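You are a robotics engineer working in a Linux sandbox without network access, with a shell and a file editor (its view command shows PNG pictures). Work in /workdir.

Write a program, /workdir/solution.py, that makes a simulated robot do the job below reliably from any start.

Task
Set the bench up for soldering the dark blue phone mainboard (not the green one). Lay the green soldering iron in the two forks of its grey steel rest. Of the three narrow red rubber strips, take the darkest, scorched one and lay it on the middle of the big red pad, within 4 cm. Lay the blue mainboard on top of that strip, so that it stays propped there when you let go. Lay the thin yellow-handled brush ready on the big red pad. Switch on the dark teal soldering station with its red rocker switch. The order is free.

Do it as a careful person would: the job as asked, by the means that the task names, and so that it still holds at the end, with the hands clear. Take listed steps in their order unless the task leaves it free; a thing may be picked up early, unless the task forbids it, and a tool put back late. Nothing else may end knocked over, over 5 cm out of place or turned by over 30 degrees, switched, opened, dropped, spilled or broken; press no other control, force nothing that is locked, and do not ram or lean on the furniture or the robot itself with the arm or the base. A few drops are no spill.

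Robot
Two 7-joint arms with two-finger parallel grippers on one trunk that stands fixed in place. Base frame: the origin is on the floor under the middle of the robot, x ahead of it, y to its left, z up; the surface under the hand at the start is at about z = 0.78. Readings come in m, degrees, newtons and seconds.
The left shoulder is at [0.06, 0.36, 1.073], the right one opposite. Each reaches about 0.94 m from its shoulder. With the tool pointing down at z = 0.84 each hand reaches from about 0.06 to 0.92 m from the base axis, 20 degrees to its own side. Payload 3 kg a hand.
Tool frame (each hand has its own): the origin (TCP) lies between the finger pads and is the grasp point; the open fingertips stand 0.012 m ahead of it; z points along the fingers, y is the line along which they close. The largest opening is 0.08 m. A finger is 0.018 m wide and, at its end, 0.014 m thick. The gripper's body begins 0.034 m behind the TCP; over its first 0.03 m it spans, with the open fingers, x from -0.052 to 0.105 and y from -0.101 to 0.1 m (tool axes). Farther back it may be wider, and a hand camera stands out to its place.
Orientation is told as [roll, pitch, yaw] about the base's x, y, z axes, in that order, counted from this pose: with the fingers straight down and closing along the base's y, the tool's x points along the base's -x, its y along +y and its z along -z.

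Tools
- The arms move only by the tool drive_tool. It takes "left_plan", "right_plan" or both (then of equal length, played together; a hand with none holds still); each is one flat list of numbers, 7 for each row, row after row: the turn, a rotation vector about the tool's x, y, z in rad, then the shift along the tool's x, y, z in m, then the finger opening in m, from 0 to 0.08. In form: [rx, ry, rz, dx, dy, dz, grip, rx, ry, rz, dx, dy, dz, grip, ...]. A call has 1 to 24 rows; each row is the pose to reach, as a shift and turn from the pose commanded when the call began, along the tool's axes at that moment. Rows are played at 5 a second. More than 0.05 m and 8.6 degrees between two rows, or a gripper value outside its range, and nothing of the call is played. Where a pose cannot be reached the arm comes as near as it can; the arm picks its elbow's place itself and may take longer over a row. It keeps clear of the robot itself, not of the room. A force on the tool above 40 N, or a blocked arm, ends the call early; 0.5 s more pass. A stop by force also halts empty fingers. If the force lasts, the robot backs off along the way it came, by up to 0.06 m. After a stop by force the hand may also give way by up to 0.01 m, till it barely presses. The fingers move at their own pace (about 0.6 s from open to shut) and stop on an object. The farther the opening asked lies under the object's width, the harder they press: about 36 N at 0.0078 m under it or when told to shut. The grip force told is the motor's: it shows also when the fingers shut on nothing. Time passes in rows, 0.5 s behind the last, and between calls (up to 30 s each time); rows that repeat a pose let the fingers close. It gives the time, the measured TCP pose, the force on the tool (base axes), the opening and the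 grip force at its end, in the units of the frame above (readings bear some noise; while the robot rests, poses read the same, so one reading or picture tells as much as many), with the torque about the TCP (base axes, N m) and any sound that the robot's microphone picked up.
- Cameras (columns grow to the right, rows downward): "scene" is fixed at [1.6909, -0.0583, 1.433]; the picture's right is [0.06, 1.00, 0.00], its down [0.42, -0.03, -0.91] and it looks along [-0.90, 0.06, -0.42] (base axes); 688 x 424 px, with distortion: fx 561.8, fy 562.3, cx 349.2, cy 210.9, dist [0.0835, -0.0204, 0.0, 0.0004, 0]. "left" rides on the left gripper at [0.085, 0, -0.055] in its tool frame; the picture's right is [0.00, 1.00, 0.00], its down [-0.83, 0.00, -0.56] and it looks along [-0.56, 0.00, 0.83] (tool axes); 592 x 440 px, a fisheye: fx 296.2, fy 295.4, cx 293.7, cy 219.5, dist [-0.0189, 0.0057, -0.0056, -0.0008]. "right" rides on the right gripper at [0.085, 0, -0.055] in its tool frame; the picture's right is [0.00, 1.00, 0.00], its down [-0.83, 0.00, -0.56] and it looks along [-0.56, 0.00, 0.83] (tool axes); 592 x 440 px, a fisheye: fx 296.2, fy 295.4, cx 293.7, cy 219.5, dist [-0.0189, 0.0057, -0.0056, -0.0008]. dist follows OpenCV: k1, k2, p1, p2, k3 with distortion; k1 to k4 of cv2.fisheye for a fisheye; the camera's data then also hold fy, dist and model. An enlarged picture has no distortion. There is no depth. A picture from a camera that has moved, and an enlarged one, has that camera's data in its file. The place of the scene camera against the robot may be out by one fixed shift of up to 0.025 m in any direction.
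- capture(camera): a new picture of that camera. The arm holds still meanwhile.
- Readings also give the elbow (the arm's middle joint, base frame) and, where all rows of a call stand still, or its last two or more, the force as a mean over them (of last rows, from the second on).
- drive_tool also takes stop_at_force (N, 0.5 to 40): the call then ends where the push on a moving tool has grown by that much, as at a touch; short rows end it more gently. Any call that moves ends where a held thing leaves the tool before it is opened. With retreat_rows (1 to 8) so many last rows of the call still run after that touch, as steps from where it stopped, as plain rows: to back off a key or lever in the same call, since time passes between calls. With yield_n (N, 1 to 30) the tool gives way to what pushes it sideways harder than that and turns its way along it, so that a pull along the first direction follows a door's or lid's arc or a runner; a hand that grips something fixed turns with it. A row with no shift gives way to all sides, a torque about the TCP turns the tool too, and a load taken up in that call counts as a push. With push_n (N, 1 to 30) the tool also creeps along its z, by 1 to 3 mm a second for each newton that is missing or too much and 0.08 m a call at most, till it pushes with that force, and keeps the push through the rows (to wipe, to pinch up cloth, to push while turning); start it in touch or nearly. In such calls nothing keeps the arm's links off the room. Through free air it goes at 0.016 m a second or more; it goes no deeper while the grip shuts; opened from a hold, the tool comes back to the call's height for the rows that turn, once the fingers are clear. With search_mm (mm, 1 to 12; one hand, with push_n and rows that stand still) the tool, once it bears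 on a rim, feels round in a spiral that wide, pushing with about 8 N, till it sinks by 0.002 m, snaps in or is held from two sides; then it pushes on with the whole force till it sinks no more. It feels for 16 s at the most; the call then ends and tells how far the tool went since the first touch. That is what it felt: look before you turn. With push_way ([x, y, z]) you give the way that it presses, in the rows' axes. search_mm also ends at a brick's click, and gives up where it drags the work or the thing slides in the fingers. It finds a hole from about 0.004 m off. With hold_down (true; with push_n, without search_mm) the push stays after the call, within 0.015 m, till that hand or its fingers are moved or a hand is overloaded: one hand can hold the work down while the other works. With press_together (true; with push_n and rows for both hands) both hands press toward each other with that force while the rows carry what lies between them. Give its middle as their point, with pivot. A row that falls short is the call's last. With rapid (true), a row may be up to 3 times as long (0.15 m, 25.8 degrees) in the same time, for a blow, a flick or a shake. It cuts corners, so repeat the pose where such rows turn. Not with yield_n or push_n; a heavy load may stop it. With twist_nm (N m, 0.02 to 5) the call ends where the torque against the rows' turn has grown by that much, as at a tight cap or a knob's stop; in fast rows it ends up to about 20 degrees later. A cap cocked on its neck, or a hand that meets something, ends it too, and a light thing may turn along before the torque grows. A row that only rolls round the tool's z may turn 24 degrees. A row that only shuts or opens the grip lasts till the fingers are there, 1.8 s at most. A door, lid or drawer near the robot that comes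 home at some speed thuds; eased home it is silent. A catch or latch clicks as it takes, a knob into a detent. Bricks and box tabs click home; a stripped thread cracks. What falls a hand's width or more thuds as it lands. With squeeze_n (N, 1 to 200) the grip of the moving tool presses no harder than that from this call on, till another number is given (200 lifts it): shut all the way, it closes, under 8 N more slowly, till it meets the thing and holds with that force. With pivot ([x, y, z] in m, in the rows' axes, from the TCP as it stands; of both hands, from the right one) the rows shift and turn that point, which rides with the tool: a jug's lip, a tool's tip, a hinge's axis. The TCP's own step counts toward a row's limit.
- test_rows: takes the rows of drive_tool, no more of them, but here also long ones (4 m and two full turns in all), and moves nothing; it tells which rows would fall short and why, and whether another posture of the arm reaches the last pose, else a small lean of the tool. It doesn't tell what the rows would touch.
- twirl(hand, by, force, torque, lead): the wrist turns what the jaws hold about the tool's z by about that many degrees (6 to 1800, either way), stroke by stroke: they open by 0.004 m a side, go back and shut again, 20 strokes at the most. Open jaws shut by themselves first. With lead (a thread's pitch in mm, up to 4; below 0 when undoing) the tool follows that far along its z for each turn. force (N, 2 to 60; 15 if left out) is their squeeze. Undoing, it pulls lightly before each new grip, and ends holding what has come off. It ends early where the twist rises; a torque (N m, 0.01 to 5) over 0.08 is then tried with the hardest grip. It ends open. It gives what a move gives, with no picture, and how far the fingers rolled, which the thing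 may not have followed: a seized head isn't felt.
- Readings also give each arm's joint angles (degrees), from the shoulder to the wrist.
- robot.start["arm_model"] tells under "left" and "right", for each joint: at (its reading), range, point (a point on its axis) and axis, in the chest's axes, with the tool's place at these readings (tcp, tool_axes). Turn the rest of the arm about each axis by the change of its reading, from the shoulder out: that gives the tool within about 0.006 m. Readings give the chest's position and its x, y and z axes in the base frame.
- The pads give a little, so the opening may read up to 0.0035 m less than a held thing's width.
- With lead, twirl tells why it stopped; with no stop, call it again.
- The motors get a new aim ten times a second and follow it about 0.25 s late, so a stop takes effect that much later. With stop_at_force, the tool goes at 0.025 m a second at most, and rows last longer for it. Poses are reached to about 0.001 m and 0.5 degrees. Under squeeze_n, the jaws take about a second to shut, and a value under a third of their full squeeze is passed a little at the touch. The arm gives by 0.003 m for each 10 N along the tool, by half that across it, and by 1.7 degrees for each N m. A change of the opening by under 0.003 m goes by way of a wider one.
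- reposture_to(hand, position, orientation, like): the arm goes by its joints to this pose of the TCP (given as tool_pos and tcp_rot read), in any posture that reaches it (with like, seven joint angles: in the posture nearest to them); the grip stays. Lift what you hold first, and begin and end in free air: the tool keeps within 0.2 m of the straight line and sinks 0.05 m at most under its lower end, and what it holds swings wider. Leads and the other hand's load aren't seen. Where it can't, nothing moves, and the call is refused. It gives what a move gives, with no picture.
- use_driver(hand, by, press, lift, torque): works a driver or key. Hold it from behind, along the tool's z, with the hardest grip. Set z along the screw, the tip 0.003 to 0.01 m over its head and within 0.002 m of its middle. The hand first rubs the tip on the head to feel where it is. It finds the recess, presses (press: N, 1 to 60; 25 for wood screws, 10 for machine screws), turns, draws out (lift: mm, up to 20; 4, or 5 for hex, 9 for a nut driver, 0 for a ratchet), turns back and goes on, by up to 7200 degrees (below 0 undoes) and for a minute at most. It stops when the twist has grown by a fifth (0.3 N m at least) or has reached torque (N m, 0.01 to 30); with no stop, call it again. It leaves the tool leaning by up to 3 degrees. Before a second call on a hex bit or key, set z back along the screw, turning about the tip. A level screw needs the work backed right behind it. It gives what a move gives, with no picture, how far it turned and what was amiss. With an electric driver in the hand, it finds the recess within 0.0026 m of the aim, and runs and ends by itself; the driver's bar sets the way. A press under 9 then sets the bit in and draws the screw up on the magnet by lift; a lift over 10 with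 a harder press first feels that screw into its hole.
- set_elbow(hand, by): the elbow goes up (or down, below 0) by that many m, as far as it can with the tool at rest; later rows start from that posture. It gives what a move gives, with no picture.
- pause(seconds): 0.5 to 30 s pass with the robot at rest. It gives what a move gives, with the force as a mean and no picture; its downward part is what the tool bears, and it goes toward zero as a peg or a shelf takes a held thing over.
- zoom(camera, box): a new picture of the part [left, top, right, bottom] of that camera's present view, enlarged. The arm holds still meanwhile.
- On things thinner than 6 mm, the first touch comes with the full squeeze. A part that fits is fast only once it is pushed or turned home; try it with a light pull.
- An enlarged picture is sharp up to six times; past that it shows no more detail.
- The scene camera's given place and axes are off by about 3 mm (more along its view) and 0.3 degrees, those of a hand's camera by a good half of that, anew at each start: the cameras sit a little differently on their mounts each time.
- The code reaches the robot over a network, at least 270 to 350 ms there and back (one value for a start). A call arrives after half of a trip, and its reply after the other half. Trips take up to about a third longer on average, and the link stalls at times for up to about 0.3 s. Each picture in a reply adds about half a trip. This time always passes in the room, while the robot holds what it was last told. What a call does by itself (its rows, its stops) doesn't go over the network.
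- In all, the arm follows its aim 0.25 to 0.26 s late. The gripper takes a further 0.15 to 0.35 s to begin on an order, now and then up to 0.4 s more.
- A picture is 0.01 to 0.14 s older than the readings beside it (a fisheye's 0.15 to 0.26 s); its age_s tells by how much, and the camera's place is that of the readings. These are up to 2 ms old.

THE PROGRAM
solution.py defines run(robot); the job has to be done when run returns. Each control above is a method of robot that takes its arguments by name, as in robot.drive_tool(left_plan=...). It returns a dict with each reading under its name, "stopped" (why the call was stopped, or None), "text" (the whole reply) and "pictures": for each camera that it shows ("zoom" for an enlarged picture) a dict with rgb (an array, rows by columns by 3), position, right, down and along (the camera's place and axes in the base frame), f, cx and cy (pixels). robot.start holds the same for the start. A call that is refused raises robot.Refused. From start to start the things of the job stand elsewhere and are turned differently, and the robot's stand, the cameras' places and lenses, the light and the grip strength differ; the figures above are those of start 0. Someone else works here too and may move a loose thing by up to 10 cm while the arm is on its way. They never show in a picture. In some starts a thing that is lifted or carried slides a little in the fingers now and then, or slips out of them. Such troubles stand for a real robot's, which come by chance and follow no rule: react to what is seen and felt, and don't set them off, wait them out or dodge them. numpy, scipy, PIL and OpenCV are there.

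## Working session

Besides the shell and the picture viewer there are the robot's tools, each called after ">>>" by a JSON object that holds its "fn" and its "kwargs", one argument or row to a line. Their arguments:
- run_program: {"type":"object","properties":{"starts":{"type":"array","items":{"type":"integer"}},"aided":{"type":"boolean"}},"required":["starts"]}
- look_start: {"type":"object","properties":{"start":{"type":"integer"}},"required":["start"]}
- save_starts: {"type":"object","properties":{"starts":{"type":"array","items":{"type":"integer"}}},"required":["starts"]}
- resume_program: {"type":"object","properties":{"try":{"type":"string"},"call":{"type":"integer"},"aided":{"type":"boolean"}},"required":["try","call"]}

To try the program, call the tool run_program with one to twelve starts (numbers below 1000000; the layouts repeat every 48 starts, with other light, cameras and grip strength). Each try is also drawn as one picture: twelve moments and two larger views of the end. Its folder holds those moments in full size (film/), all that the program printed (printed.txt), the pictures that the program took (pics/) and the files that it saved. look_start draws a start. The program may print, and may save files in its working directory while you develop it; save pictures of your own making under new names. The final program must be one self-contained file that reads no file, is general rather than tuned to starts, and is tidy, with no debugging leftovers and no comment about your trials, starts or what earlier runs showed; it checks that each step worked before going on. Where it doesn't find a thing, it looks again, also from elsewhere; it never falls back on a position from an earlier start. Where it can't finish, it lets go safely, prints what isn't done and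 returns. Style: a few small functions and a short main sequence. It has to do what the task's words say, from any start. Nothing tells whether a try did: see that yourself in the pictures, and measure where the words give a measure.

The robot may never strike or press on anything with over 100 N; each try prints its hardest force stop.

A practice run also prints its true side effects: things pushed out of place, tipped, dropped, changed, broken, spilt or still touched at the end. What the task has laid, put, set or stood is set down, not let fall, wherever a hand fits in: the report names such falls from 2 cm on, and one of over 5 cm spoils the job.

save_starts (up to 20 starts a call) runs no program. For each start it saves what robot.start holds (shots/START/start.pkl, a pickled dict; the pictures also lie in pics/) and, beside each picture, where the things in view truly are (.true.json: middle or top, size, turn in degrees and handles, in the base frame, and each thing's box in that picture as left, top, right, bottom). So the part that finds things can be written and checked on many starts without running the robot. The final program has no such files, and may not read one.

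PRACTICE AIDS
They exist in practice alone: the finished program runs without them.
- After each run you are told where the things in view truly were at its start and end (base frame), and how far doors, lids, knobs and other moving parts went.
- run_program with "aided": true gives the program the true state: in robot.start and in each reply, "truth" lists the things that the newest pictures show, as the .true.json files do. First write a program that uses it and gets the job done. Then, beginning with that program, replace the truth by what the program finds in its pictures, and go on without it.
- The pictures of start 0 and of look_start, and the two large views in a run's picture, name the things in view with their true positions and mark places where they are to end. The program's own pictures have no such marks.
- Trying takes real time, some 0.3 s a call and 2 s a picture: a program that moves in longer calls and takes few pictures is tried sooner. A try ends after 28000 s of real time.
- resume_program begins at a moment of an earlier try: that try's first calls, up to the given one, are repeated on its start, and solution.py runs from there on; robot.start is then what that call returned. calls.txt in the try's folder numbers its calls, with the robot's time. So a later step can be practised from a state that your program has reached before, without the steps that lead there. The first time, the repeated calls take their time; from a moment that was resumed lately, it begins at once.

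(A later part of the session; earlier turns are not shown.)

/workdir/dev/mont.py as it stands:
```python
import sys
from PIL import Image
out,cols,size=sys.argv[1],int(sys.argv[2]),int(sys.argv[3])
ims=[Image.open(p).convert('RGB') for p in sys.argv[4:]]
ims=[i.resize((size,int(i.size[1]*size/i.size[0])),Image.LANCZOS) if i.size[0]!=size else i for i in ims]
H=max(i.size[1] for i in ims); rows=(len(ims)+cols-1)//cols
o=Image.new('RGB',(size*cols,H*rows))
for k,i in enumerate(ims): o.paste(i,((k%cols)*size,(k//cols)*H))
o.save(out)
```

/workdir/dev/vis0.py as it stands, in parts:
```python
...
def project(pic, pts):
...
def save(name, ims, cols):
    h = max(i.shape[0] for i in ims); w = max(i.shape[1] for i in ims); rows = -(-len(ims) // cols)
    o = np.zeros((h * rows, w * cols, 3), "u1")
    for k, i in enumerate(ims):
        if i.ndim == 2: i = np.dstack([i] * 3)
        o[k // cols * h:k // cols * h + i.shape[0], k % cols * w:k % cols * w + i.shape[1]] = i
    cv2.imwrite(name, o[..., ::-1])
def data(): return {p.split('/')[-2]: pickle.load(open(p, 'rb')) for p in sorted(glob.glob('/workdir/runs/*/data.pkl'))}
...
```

View /workdir/start0/pics/000_scene.png

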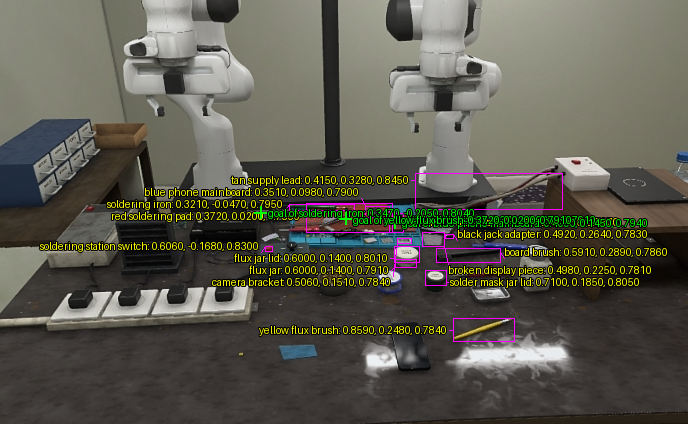

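```bash
cd /workdir && ls runs/008_start1 runs/008_start1/pics && cat runs/008_start1/calls.txt | cut -c1-200 | head -60 && python -c "
import sys; sys.path.insert(0,'dev')
from vis0 import *
D=data()
d=D['008_start1']
for k,p in d.items():
    if k!='truth': print(k,p['rgb'].shape,np.round(p['position'],3),np.round(p['along'],2),np.round(p['down'],2),p.get('model'),round(p['f'],1), [q for q in p.keys()])
for n,t in d['truth'].items(): print(n,{k:v for k,v in t.items() if k in('centre','size','yaw','foot_top_z')})
" | cut -c1-260
```

```text
runs/008_start1:
calls.txt
data.pkl
film
film.png
pics
printed.txt
solution.py

runs/008_start1/pics:
000_left.json
000_left.png
000_right.json
000_right.png
000_scene.json
000_scene.png
002_right.json
002_right.png
004_zoom.json
004_zoom.png
009_left.json
009_left.png
011_zoom.json
011_zoom.png
014_zoom.json
014_zoom.png
016_left.json
016_left.png
020_left.json
020_left.png
023_left.json
023_left.png
025_zoom.json
025_zoom.png
1 2.0 s drive_tool
2 2.4 s capture
3 4.8 s drive_tool
4 5.2 s zoom
5 8.7 s drive_tool
6 11.3 s drive_tool
7 11.7 s capture
8 14.7 s drive_tool
9 15.0 s zoom
10 18.6 s drive_tool
11 18.9 s zoom
12 22.4 s drive_tool
13 22.8 s capture
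14 26.1 s drive_tool
15 29.8 s drive_tool
16 30.2 s capture
17 31.9 s drive_tool
18 32.2 s capture
19 33.9 s drive_tool
20 34.2 s zoom
sw_far (440, 592, 3) [ 0.55  -0.2    1.152] [ 0.24 -0.   -0.97] [0.97 0.   0.24] fisheye 296.2 ['position', 'right', 'down', 'along', 'f', 'cx', 'cy', 'fy', 'dist', 'model', 'age_s', 'rgb', 'truth']
sw (592, 592, 3) [ 0.666 -0.159  1.03 ] [ 0.25 -0.   -0.97] [ 0.97 -0.01  0.25] None 1117.3 ['position', 'right', 'down', 'along', 'f', 'cx', 'cy', 'age_s', 'rgb', 'truth']
survey (440, 592, 3) [0.421 0.031 1.16 ] [ 0.24  0.   -0.97] [ 0.97 -0.    0.24] fisheye 296.2 ['position', 'right', 'down', 'along', 'f', 'cx', 'cy', 'fy', 'dist', 'model', 'age_s', 'rgb', 'truth']
rest (592, 592, 3) [ 0.407 -0.208  1.033] [ 0.18 -0.17 -0.97] [ 0.7  -0.67  0.25] None 539.1 ['position', 'right', 'down', 'along', 'f', 'cx', 'cy', 'age_s', 'rgb', 'truth']
pad (592, 592, 3) [0.421 0.041 1.122] [ 0.24  0.   -0.97] [0.97 0.   0.24] None 479.4 ['position', 'right', 'down', 'along', 'f', 'cx', 'cy', 'age_s', 'rgb', 'truth']
far (440, 592, 3) [0.681 0.279 1.16 ] [ 0.41 -0.   -0.91] [ 0.91 -0.    0.41] fisheye 296.2 ['position', 'right', 'down', 'along', 'f', 'cx', 'cy', 'fy', 'dist', 'model', 'age_s', 'rgb', 'truth']
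brush0 (440, 592, 3) [0.906 0.143 1.119] [-0.25 -0.   -0.97] [-0.97 -0.    0.25] fisheye 296.2 ['position', 'right', 'down', 'along', 'f', 'cx', 'cy', 'fy', 'dist', 'model', 'age_s', 'rgb', 'truth']
brush1 (440, 592, 3) [0.904 0.181 1.118] [-0.25  0.   -0.97] [-0.97  0.    0.25] fisheye 296.2 ['position', 'right', 'down', 'along', 'f', 'cx', 'cy', 'fy', 'dist', 'model', 'age_s', 'rgb', 'truth']
brush (592, 592, 3) [0.903 0.183 1.12 ] [-0.25 -0.   -0.97] [-0.97 -0.    0.25] None 731.2 ['position', 'right', 'down', 'along', 'f', 'cx', 'cy', 'age_s', 'rgb', 'truth']
soldering iron {'centre': [0.371, -0.047, 0.795], 'size': [0.179, 0.015, 0.015], 'yaw': -101.0, 'foot_top_z': [0.784, 0.805]}
iron rest {'size': [0.2, 0.024], 'yaw': -90.0}
scorched rubber block {'centre': [0.459, 0.145, 0.787], 'size': [0.1, 0.028, 0.008], 'yaw': 0.0, 'foot_top_z': [0.783, 0.791]}
red soldering pad {'centre': [0.422, 0.02, 0.785], 'size': [0.224, 0.166, 0.005], 'yaw': -92.0, 'foot_top_z': [0.783, 0.788]}
blue phone mainboard {'centre': [0.412, 0.104, 0.79], 'size': [0.063, 0.045, 0.004], 'yaw': -16.0, 'foot_top_z': [0.788, 0.792]}
yellow flux brush {'centre': [0.904, 0.186, 0.784], 'size': [0.136, 0.008, 0.008], 'yaw': 5.0, 'foot_top_z': [0.779, 0.789]}
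soldering station switch {'centre': [0.656, -0.168, 0.83]}
tan supply lead {'centre': [0.465, 0.328, 0.845]}
white supply lead {'centre': [0.451, 0.33, 0.844]}
beige supply lead {'centre': [0.459, 0.338, 0.84]}
charger switch {'centre': [0.59, 0.525, 0.987]}
red supply lead {'centre': [0.438, 0.34, 0.832]}
black jack adapter {'centre': [0.542, 0.264, 0.783], 'size': [0.019, 0.011, 0.007], 'yaw': -98.0, 'foot_top_z': [0.78, 0.787]}
board brush {'centre': [0.641, 0.289, 0.786], 'size': [0.154, 0.013, 0.018], 'yaw': -82.0, 'foot_top_z': [0.779, 0.793]}
broken display piece {'centre': [0.548, 0.225, 0.781], 'size': [0.072, 0.055, 0.003], 'yaw': 0.0, 'foot_top_z': [0.78, 0.783]}
flux jar lid {'centre': [0.65, 0.14, 0.801], 'size': [0.055, 0.055, 0.009], 'yaw': -90.0, 'foot_top_z': [0.796, 0.805]}
temperature dial {'centre': [0.664, -0.117, 0.839]}
soldering station {'centre': [0.67, -0.135, 0.804], 'size': [0.11, 0.085, 0.048], 'yaw': -90.0, 'foot_top_z': [0.78, 0.828]}
curing box lid {'centre': [0.484, -0.271, 0.815]}
soldering iron cord {'centre': [0.548, -0.223, 0.784]}
soldering station cord {'centre': [0.724, -0.23, 0.799]}
soldering station plug {'centre': [0.807, -0.245, 0.81], 'size': [0.034, 0.038, 0.043], 'yaw': -90.0, 'foot_top_z': [0.788, 0.831]}
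brass wool pot {'centre': [0.75, -0.03, 0.794], 'size': [0.064, 0.064, 0.028], 'yaw': -90.0, 'foot_top_z': [0.78, 0.808]}
curing box plug {'centre': [0.807, -0.335, 0.81], 'size': [0.034, 0.038, 0.043], 'yaw': -90.0, 'foot_top_z': [0.788, 0.831]}
right mat lid {'centre': [0.545, -0.107, 0.788]}
curing box cord {'centre': [0.657, -0.339, 0.792]}
opened neckband module {'centre': [0.528, 0.016, 0.791], 'size': [0.067, 0.046, 0.008], 'yaw': -57.0, 'foot_top_z': [0.787, 0.796]}
tweezers arm {'centre': [0.461, -0.027, 0.793]}
curved tweezers {'centre': [0.463, -0.018, 0.792], 'size': [0.12, 0.004, 0.008], 'yaw': -55.0, 'foot_top_z': [0.787, 0.797]}
key flex strip {'centre': [0.458, 0.003, 0.788], 'size': [0.027, 0.009, 0.001], 'yaw': -42.0, 'foot_top_z': [0.788, 0.789]}
earpiece speaker {'centre': [0.507, 0.056, 0.789], 'size': [0.011, 0.006, 0.002], 'yaw': -66.0, 'foot_top_z': [0.787, 0.79]}
white earbud {'centre': [0.52, 0.069, 0.791], 'size': [0.026, 0.018, 0.009], 'yaw': -102.0, 'foot_top_z': [0.787, 0.796]}
plastic pry stick {'centre': [0.527, 0.043, 0.79], 'size': [0.028, 0.006, 0.006], 'yaw': -28.0, 'foot_top_z': [0.787, 0.794]}
small lithium cell {'centre': [0.491, -0.031, 0.79], 'size': [0.029, 0.012, 0.004], 'yaw': -140.0, 'foot_top_z': [0.788, 0.792]}
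silicone work mat {'centre': [0.464, 0.034, 0.784], 'size': [0.336, 0.241, 0.007], 'yaw': -92.0, 'foot_top_z': [0.78, 0.787]}
curing box button {'centre': [0.467, -0.351, 0.811]}
UV curing box {'centre': [0.485, -0.289, 0.795], 'size': [0.158, 0.092, 0.03], 'yaw': -90.0, 'foot_top_z': [0.78, 0.81]}
paper warranty label {'centre': [0.513, -0.177, 0.783]}
spare part pack {'centre': [0.531, -0.155, 0.782], 'size': [0.051, 0.039, 0.004], 'yaw': 0.0, 'foot_top_z': [0.78, 0.784]}
wide rubber offcut {'centre': [0.44, -0.104, 0.785], 'size': [0.092, 0.028, 0.005], 'yaw': 0.0, 'foot_top_z': [0.783, 0.788]}
flat file {'centre': [0.462, -0.102, 0.789], 'size': [0.128, 0.016, 0.002], 'yaw': -83.0, 'foot_top_z': [0.788, 0.79]}
tiny screw {'centre': [0.477, 0.008, 0.789], 'size': [0.004, 0.003, 0.003], 'yaw': -120.0, 'foot_top_z': [0.788, 0.791]}
alcohol dispenser {'centre': [0.77, 0.39, 0.822], 'size': [0.05, 0.05, 0.085], 'yaw': -85.0, 'foot_top_z': [0.78, 0.865]}
solder mask jar lid {'centre': [0.76, 0.185, 0.805], 'size': [0.043, 0.043, 0.009], 'yaw': -90.0, 'foot_top_z': [0.8, 0.809]}
red mask brush {'centre': [0.722, 0.3, 0.784], 'size': [0.136, 0.008, 0.008], 'yaw': -88.0, 'foot_top_z': [0.779, 0.789]}
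steel screw tray {'centre': [0.8, 0.29, 0.786], 'size': [0.07, 0.05, 0.012], 'yaw': -86.0, 'foot_top_z': [0.78, 0.792]}
solder mask jar {'centre': [0.76, 0.185, 0.793], 'size': [0.036, 0.036, 0.026], 'yaw': -90.0, 'foot_top_z': [0.78, 0.806]}
heating plate dial {'centre': [0.405, -0.565, 0.836]}
solder reel {'centre': [0.74, 0.088, 0.792], 'size': [0.073, 0.052, 0.024], 'yaw': -170.0, 'foot_top_z': [0.78, 0.804]}
small black phone {'centre': [0.95, 0.1, 0.784], 'size': [0.056, 0.128, 0.008], 'yaw': -90.0, 'foot_top_z': [0.78, 0.788]}
flux jar {'centre': [0.65, 0.14, 0.791], 'size': [0.048, 0.048, 0.022], 'yaw': -90.0, 'foot_top_z': [0.78, 0.802]}
bent spring clip {'centre': [0.8, 0.29, 0.785], 'size': [0.013, 0.01, 0.002], 'yaw': -90.0, 'foot_top_z': [0.784, 0.786]}
```

```bash
cd /workdir && cat dev/col.py; cat stats.py; python stats.py | cut -c1-220 | head -60
```

```text
from vis0 import *
import colorsys
def at(p,pts):
    u,v,ok=project(p,np.array(pts)); 
    if not ok.all(): return None
    return np.median(p['rgb'][np.round(v).astype(int),np.round(u).astype(int)],0)
def hsv(c):
    if c is None: return '     -     '
    h,s,v=colorsys.rgb_to_hsv(*c/255); return '%3d %.2f %3d'%(h*360,s,v*255)
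print('body | table | brush | wood | mat || R: body | teal | rocker')
for s in range(20):
    d=pickle.load(open(f'../shots/{s}/start.pkl','rb')); d=d.get('pictures',d); T={t['name']:t for t in json.load(open(f'../shots/{s}/pics/000_left.true.json'))['things']}
    o=np.array(T['red soldering pad']['centre'])-[0.372,0.02,0.785]; L,R=d['left'],d['right']; b=T['yellow flux brush']; e=np.array([np.cos(np.radians(b['yaw'])),np.sin(np.radians(b['yaw'])),0])
    g=lambda x,y,z,r=0.01:[o+[x+i,y+j,z] for i in(-r,0,r) for j in(-r,0,r)]
    print(s,hsv(np.median(L['rgb'][405:425,200:400].reshape(-1,3),0)),hsv(at(L,g(0.66,0.08,0.78,0.02))),hsv(at(L,[b['centre']+e*k for k in np.arange(-0.02,0.02,0.004)])),hsv(at(L,g(0.72,0.485,0.86,0.0))),hsv(at(L,g(0.498,0.02,0.784,0.005))),'|',hsv(np.median(R['rgb'][405:425,200:400].reshape(-1,3),0)),hsv(at(R,g(0.59,-0.145,0.828,0.005))),hsv(at(R,g(0.606,-0.168,0.833,0.004))),sep=' | ')
p=loadpic(sorted(glob.glob('../runs/003_start0/pics/*zoom.png'))[1])
a=np.radians(22); e=np.array([np.cos(a),np.sin(a),0]); n=np.array([-e[1],e[0],0]); s=np.arange(-0.04,0.04,0.0002)
u,v,ok=project(p,np.array([0.351,0.098,0.789])+s[:,None,None]*e+s[None,:,None]*n); im=cv2.remap(p['rgb'],u.astype('f4'),v.astype('f4'),1)
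f=im.astype('f4'); m=cv2.morphologyEx((f[...,0]<1.5*f[...,2]).astype('u1'),cv2.MORPH_OPEN,np.ones((5,5)))
k,lab=cv2.connectedComponents(m); m=(lab==lab[150,230]).astype('u1'); c=max(cv2.findContours(m,0,1)[0],key=len); q=cv2.approxPolyDP(c,6,True)[:,0]
print([(round((y*0.2-40),1),round((x*0.2-40),1)) for x,y in q.tolist()]); cv2.polylines(im,[q],True,(255,255,0))
d=list(data().values())[0]; c=d['truth']['iron rest']['top']; print(d['rest']['position'])
ims=[im]+[ortho(d['rest'],c,0.08,z,0.0004)[0] for z in(0.785,0.804,0.82)]
for i in ims[1:]:
    i[200,::3]=(255,0,0)
    for k in (100,200,300): i[::3,k]=(255,0,0)
save('../pics/a.png',ims,4)
import json,glob,pickle,sys
import numpy as np
names=['soldering iron','iron rest','scorched rubber block','red soldering pad','blue phone mainboard','yellow flux brush','soldering station switch']
S=sorted(int(p.split('/')[1]) for p in glob.glob('shots/*'))
T={}
for s in S:
    T[s]={}
    for c in ['scene','left','right']:
        for t in json.load(open(f'shots/{s}/pics/000_{c}.true.json'))['things']:
            T[s][t['name']]=t
alln=sorted({n for s in S for n in T[s]})
print(alln)
for n in names:
    print(n)
    for s in S:
        t=T[s].get(n)
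        if t: print('  ',s,t.get('centre',t.get('top')),t.get('yaw'),t.get('tilt'),t.get('foot_top_z'),t.get('size'),t.get('axis',''),t.get('now',''))
for s in S:
    d=pickle.load(open(f'shots/{s}/start.pkl','rb'))
    print(s,d['left_tool_pos'],d['right_tool_pos'],d['left_tcp_rot'],d['scene']['position'] if 'scene' in d else d['pictures']['scene']['position'],d['chest position'])
['UV curing box', 'alcohol dispenser', 'beige supply lead', 'black jack adapter', 'blue phone mainboard', 'board brush', 'broken display piece', 'camera bracket', 'charger switch', 'curing box button', 'curing box cord',
soldering iron
   0 [0.321, -0.047, 0.795] -101.0 6 [0.784, 0.805] [0.179, 0.015, 0.015]  
   1 [0.371, -0.047, 0.795] -101.0 6 [0.784, 0.805] [0.179, 0.015, 0.015]  
   2 [0.321, -0.047, 0.795] -101.0 6 [0.784, 0.805] [0.179, 0.015, 0.015]  
   3 [0.321, 0.053, 0.795] -101.0 6 [0.784, 0.805] [0.179, 0.015, 0.015]  
   4 [0.321, -0.047, 0.795] -101.0 6 [0.784, 0.805] [0.179, 0.015, 0.015]  
   5 [0.371, -0.047, 0.795] -101.0 6 [0.784, 0.805] [0.179, 0.015, 0.015]  
   6 [0.321, -0.047, 0.795] -101.0 6 [0.784, 0.805] [0.179, 0.015, 0.015]  
   7 [0.321, 0.003, 0.795] -101.0 6 [0.784, 0.805] [0.179, 0.015, 0.015]  
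   8 [0.371, -0.097, 0.795] -101.0 6 [0.784, 0.805] [0.179, 0.015, 0.015]  
   9 [0.321, -0.047, 0.795] -101.0 6 [0.784, 0.805] [0.179, 0.015, 0.015]  
   10 [0.371, -0.097, 0.795] -101.0 6 [0.784, 0.805] [0.179, 0.015, 0.015]  
   11 [0.271, -0.047, 0.795] -101.0 6 [0.784, 0.805] [0.179, 0.015, 0.015]  
   12 [0.371, -0.047, 0.795] -101.0 6 [0.784, 0.805] [0.179, 0.015, 0.015]  
   13 [0.371, -0.047, 0.795] -101.0 6 [0.784, 0.805] [0.179, 0.015, 0.015]  
   14 [0.371, -0.047, 0.795] -101.0 6 [0.784, 0.805] [0.179, 0.015, 0.015]  
   15 [0.321, -0.047, 0.795] -101.0 6 [0.784, 0.805] [0.179, 0.015, 0.015]  
   16 [0.321, -0.047, 0.795] -101.0 6 [0.784, 0.805] [0.179, 0.015, 0.015]  
   17 [0.321, 0.003, 0.795] -101.0 6 [0.784, 0.805] [0.179, 0.015, 0.015]  
   18 [0.321, -0.097, 0.795] -101.0 6 [0.784, 0.805] [0.179, 0.015, 0.015]  
   19 [0.371, -0.097, 0.795] -101.0 6 [0.784, 0.805] [0.179, 0.015, 0.015]  
iron rest
   0 [0.347, -0.205, 0.804] -90.0 None None [0.2, 0.024]  
   1 [0.397, -0.205, 0.804] -90.0 None None [0.2, 0.024]  
   2 [0.347, -0.205, 0.804] -90.0 None None [0.2, 0.024]  
   3 [0.347, -0.105, 0.804] -90.0 None None [0.2, 0.024]  
   4 [0.347, -0.205, 0.804] -90.0 None None [0.2, 0.024]  
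   5 [0.397, -0.205, 0.804] -90.0 None None [0.2, 0.024]  
   6 [0.347, -0.205, 0.804] -90.0 None None [0.2, 0.024]  
   7 [0.347, -0.155, 0.804] -90.0 None None [0.2, 0.024]  
   8 [0.397, -0.255, 0.804] -90.0 None None [0.2, 0.024]  
   9 [0.347, -0.205, 0.804] -90.0 None None [0.2, 0.024]  
   10 [0.397, -0.255, 0.804] -90.0 None None [0.2, 0.024]  
   11 [0.297, -0.205, 0.804] -90.0 None None [0.2, 0.024]  
   12 [0.397, -0.205, 0.804] -90.0 None None [0.2, 0.024]  
   13 [0.397, -0.205, 0.804] -90.0 None None [0.2, 0.024]  
   14 [0.397, -0.205, 0.804] -90.0 None None [0.2, 0.024]  
   15 [0.347, -0.205, 0.804] -90.0 None None [0.2, 0.024]  
   16 [0.347, -0.205, 0.804] -90.0 None None [0.2, 0.024]  
   17 [0.347, -0.155, 0.804] -90.0 None None [0.2, 0.024]  
   18 [0.347, -0.255, 0.804] -90.0 None None [0.2, 0.024]  
   19 [0.397, -0.255, 0.804] -90.0 None None [0.2, 0.024]  
scorched rubber block
   0 [0.409, 0.145, 0.787] 0.0 0 [0.783, 0.791] [0.1, 0.028, 0.008]  
   1 [0.459, 0.145, 0.787] 0.0 0 [0.783, 0.791] [0.1, 0.028, 0.008]  
   2 [0.409, 0.145, 0.787] 0.0 0 [0.783, 0.791] [0.1, 0.028, 0.008]  
   3 [0.409, 0.245, 0.787] 0.0 0 [0.783, 0.791] [0.1, 0.028, 0.008]  
   4 [0.409, 0.145, 0.787] 0.0 0 [0.783, 0.791] [0.1, 0.028, 0.008]  
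   5 [0.459, 0.145, 0.787] 0.0 0 [0.783, 0.791] [0.1, 0.028, 0.008]  
   6 [0.409, 0.145, 0.787] 0.0 0 [0.783, 0.791] [0.1, 0.028, 0.008]  
   7 [0.409, 0.195, 0.787] 0.0 0 [0.783, 0.791] [0.1, 0.028, 0.008]  
   8 [0.459, 0.095, 0.787] 0.0 0 [0.783, 0.791] [0.1, 0.028, 0.008]  
   9 [0.409, 0.145, 0.787] 0.0 0 [0.783, 0.791] [0.1, 0.028, 0.008]  
   10 [0.459, 0.095, 0.787] 0.0 0 [0.783, 0.791] [0.1, 0.028, 0.008]  
   11 [0.359, 0.145, 0.787] 0.0 0 [0.783, 0.791] [0.1, 0.028, 0.008]  
   12 [0.459, 0.145, 0.787] 0.0 0 [0.783, 0.791] [0.1, 0.028, 0.008]  
   13 [0.459, 0.145, 0.787] 0.0 0 [0.783, 0.791] [0.1, 0.028, 0.008]  
   14 [0.459, 0.145, 0.787] 0.0 0 [0.783, 0.791] [0.1, 0.028, 0.008]  
   15 [0.409, 0.145, 0.787] 0.0 0 [0.783, 0.791] [0.1, 0.028, 0.008]  
```

```bash
cd /workdir && cat runs/007_start0/solution.py | sed -n '42,200p'; cat runs/008_start1/solution.py | sed -n '42,200p'; python dev/mont.py pics/a.png 3 592 runs/008_start1/pics/{009_left,014_zoom,011_zoom,004_zoom,016_left,025_zoom}.png
```

```text
    for n in show:
        t=T.get(n); print('   ',n,t and (t.get('centre'),t.get('yaw'),t.get('tilt'),t.get('foot_top_z'),t.get('now')))
    return T
IRON,STRIP,BOARD,BRUSH,PAD,SW='soldering iron','scorched rubber block','blue phone mainboard','yellow flux brush','red soldering pad','soldering station switch'
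def top(arm,x,y,z,half=110,yaw=0):
    R=rot(0,34,yaw); arm.go(np.array([x,y,z])-R@CAM,R,hold=2,grip=0.08)
    return arm.robot.zoom(camera=arm.side,box=[294-half,190-half,294+half,190+half])
def run(robot):
    L, Rr = Arm(robot,'left'), Arm(robot,'right')
    L.grip=0
    T=truth(robot); pad=np.array(T[PAD]['centre'])
    g=pad+[-0.015,0.025,0]-unit(30)*0.014
    L.exact([*g[:2],0.825],rot(0,0,30),step=0.02); L.touch(0.79,f=2); L.jaws(0.036); L.up(0.06); T=truth(robot,show=[STRIP])
    t=T[BOARD]; c=np.array(t['centre']); yaw=-90
    L.go([*c[:2],0.87],rot(0,0,yaw),grip=0.056)
    L.exact([*c[:2],0.815],rot(0,0,yaw)); L.touch(0.795,f=2)
    L.jaws(0,n=8,squeeze_n=15); L.up(0.025,step=0.01); truth(robot,show=[BOARD])
    s=np.array(T[STRIP]['centre'])
    L.exact([*s[:2],0.825],rot(0,0,30),step=0.02); truth(robot,show=[BOARD])
    L.touch(0.795,f=2); L.jaws(0.056); L.up(0.08);truth(robot,show=[BOARD,STRIP])
    top(L,*pad[:2],1.08)
    t=T[BRUSH]; c=np.array(t['centre'])
    L.go([0.6,0.25,1.0],rot(0,0,0))
    top(L,0.8,0.25,1.08)
    R=rot(0,0,t['yaw']-180)@Rot.from_euler('y',-8,degrees=True).as_matrix()
    L.go([c[0]-0.03,c[1],0.9],R,grip=0.022); L.exact([*c[:2],0.81],R); L.touch(0.785,f=2); truth(robot)
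    L.jaws(0,n=8,squeeze_n=200); L.up(0.06,step=0.02); truth(robot,show=[BRUSH])
    R=rot(0,0,-90)@Rot.from_euler('y',-8,degrees=True).as_matrix()
    L.exact([pad[0]-0.063,pad[1]-0.035,0.85],R,step=0.03); L.touch(0.79,f=2);L.jaws(0.02); L.up(0.08);truth(robot,show=[BRUSH])
    top(L,*pad[:2],1.08)
    L.go([0.45,0.3,1.1],rot())
    c=np.array(T[SW]['centre'])
    top(Rr,c[0],c[1],1.02,half=60)
    Rr.go([c[0]+0.012,c[1],0.88],rot(),grip=0); Rr.exact([c[0]+0.012,c[1],0.858]); r=Rr.go([*Rr.p[:2],0.835],step=0.002,stop_at_force=8); print(r['text']); truth(robot,'right',[SW])
    Rr.up(0.05); top(Rr,c[0],c[1],1.02,half=60); truth(robot,'right',[SW])
    robot.pause(seconds=20); top(Rr,c[0],c[1],1.02,half=60)
    for n in show:
        t=T.get(n); print('   ',n,t and (t.get('centre'),t.get('yaw'),t.get('tilt'),t.get('foot_top_z'),t.get('now')))
    return T
IRON,STRIP,BOARD,BRUSH,PAD,SW='soldering iron','scorched rubber block','blue phone mainboard','yellow flux brush','red soldering pad','soldering station switch'
import builtins
def run(robot):
    global print
    print=lambda *a,**k:None
    L, Rr = Arm(robot,'left'), Arm(robot,'right')
    T={t['name']:t for t in robot.start['truth']}; out={'truth':T}
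    def shot(name,arm,x,y,z,half=None,yaw=0,pitch=20):
        R=Rot.from_euler('z',yaw,degrees=True).as_matrix()@rot(0,pitch,0); arm.go(np.array([x,y,z])-R@CAM,R,hold=2,grip=0.08)
        if arm.short: builtins.print(name,arm.short)
        p0=robot.start['pictures'][arm.side]; cx,cy=p0['cx'],p0['cy']-p0['f']*np.radians(34-pitch)
        r=robot.zoom(camera=arm.side,box=[int(cx-half),int(cy-half),int(cx+half),int(cy+half)]) if half else robot.capture(camera=arm.side)
        out[name]=list(r['pictures'].values())[0]
        for t in r['truth']: T.setdefault(t['name'],t)
        out[name]['truth']={t['name']:t for t in r['truth']}
    pad=T[PAD]['centre']; rest=T['iron rest']['top']; b=T[BRUSH]['centre']; s=T[SW]['centre']
    shot('sw_far',Rr,0.55,-0.2,1.15)
    shot('sw',Rr,s[0]+0.01,s[1]+0.01,1.03,70)
    Rr.go([0.5,-0.5,1.15],rot())
    shot('survey',L,0.42,0.03,1.16)
    shot('rest',L,rest[0]+0.01,rest[1]-0.01,1.03,125,yaw=-45)
    shot('pad',L,pad[0],pad[1]+0.02,1.12,135)
    shot('far',L,0.68,0.28,1.16,pitch=10)
    yaw=0 if b[0]<0.7 else -180
    if yaw: L.go([0.6,0.25,1.08],rot(0,0,-90))
    shot('brush0',L,b[0],b[1]-0.045,1.12,yaw=yaw)
    shot('brush1',L,b[0],b[1]-0.005,1.12,yaw=yaw)
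    shot('brush',L,b[0],b[1]-0.005,1.12,100,yaw=yaw)
    pickle.dump(out,open('data.pkl','wb'))
```

View /workdir/pics/a.png

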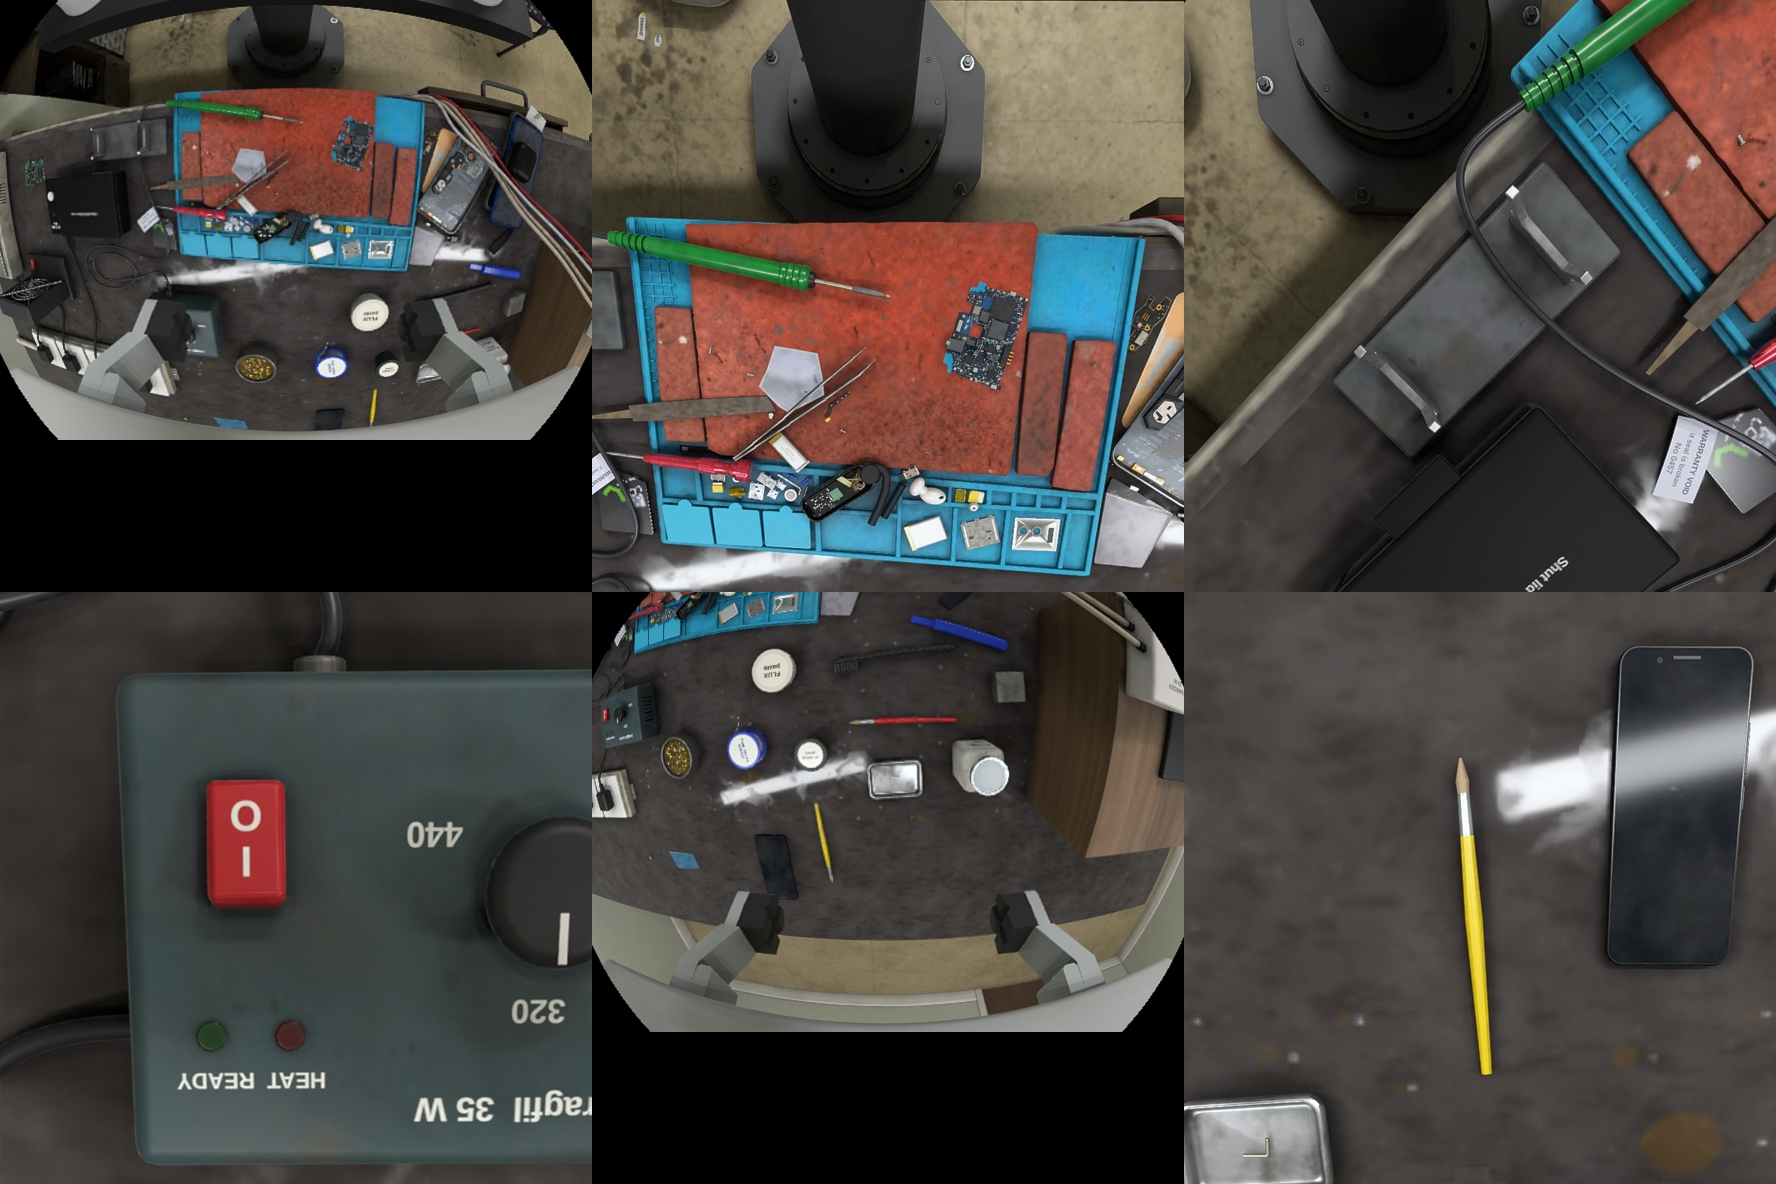

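```bash
cd /workdir/dev && cat > shp.py <<'E'
from vis0 import *
D=data(); d=D['008_start1']; T=d['truth']
def cut(p,c,yaw,z,hl,hw,res=0.00025):
    a=np.radians(yaw); e=np.array([np.cos(a),np.sin(a),0]); n=np.array([-e[1],e[0],0])
    s=np.arange(-hl,hl,res); t=np.arange(hw,-hw,-res)
    u,v,ok=project(p,np.array([*c[:2],z])+s[None,:,None]*e+t[:,None,None]*n)
    im=cv2.remap(p['rgb'],u.astype('f4'),v.astype('f4'),cv2.INTER_CUBIC)
    for k in np.arange(-0.2,0.2,0.01):
        i=int(round((k+hl)/res)); j=int(round((hw-k)/res)); big=abs(round(k*100))%5==0
        if 0<=i<im.shape[1]: im[::(4 if big else 10),i]=(255,255,255) if abs(k)>1e-6 else (255,0,255)
        if 0<=j<im.shape[0]: im[j,::(4 if big else 10)]=(255,255,255) if abs(k)>1e-6 else (255,0,255)
    return im
i=T['soldering iron']; b=T['yellow flux brush']
A=cut(d['pad'],i['centre'],i['yaw'],0.797,0.11,0.02)
B=cut(d['brush'],b['centre'],b['yaw'],0.784,0.11,0.02)
C=cut(d['rest'],T['iron rest']['top'],-90,0.785,0.11,0.04)
S=cut(d['sw_far'],T['soldering station switch']['centre'],0,0.828,0.11,0.1)
P=cut(d['pad'],T['red soldering pad']['centre'],-92,0.788,0.176,0.144,0.0004)
save('../pics/a.png',[np.vstack([A,B,C,cut(d['rest'],T['iron rest']['top'],-90,0.812,0.11,0.02)]),S[:800]],2); save('../pics/b.png',[P],1)
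E
python shp.py
```

```text
(no output)
```

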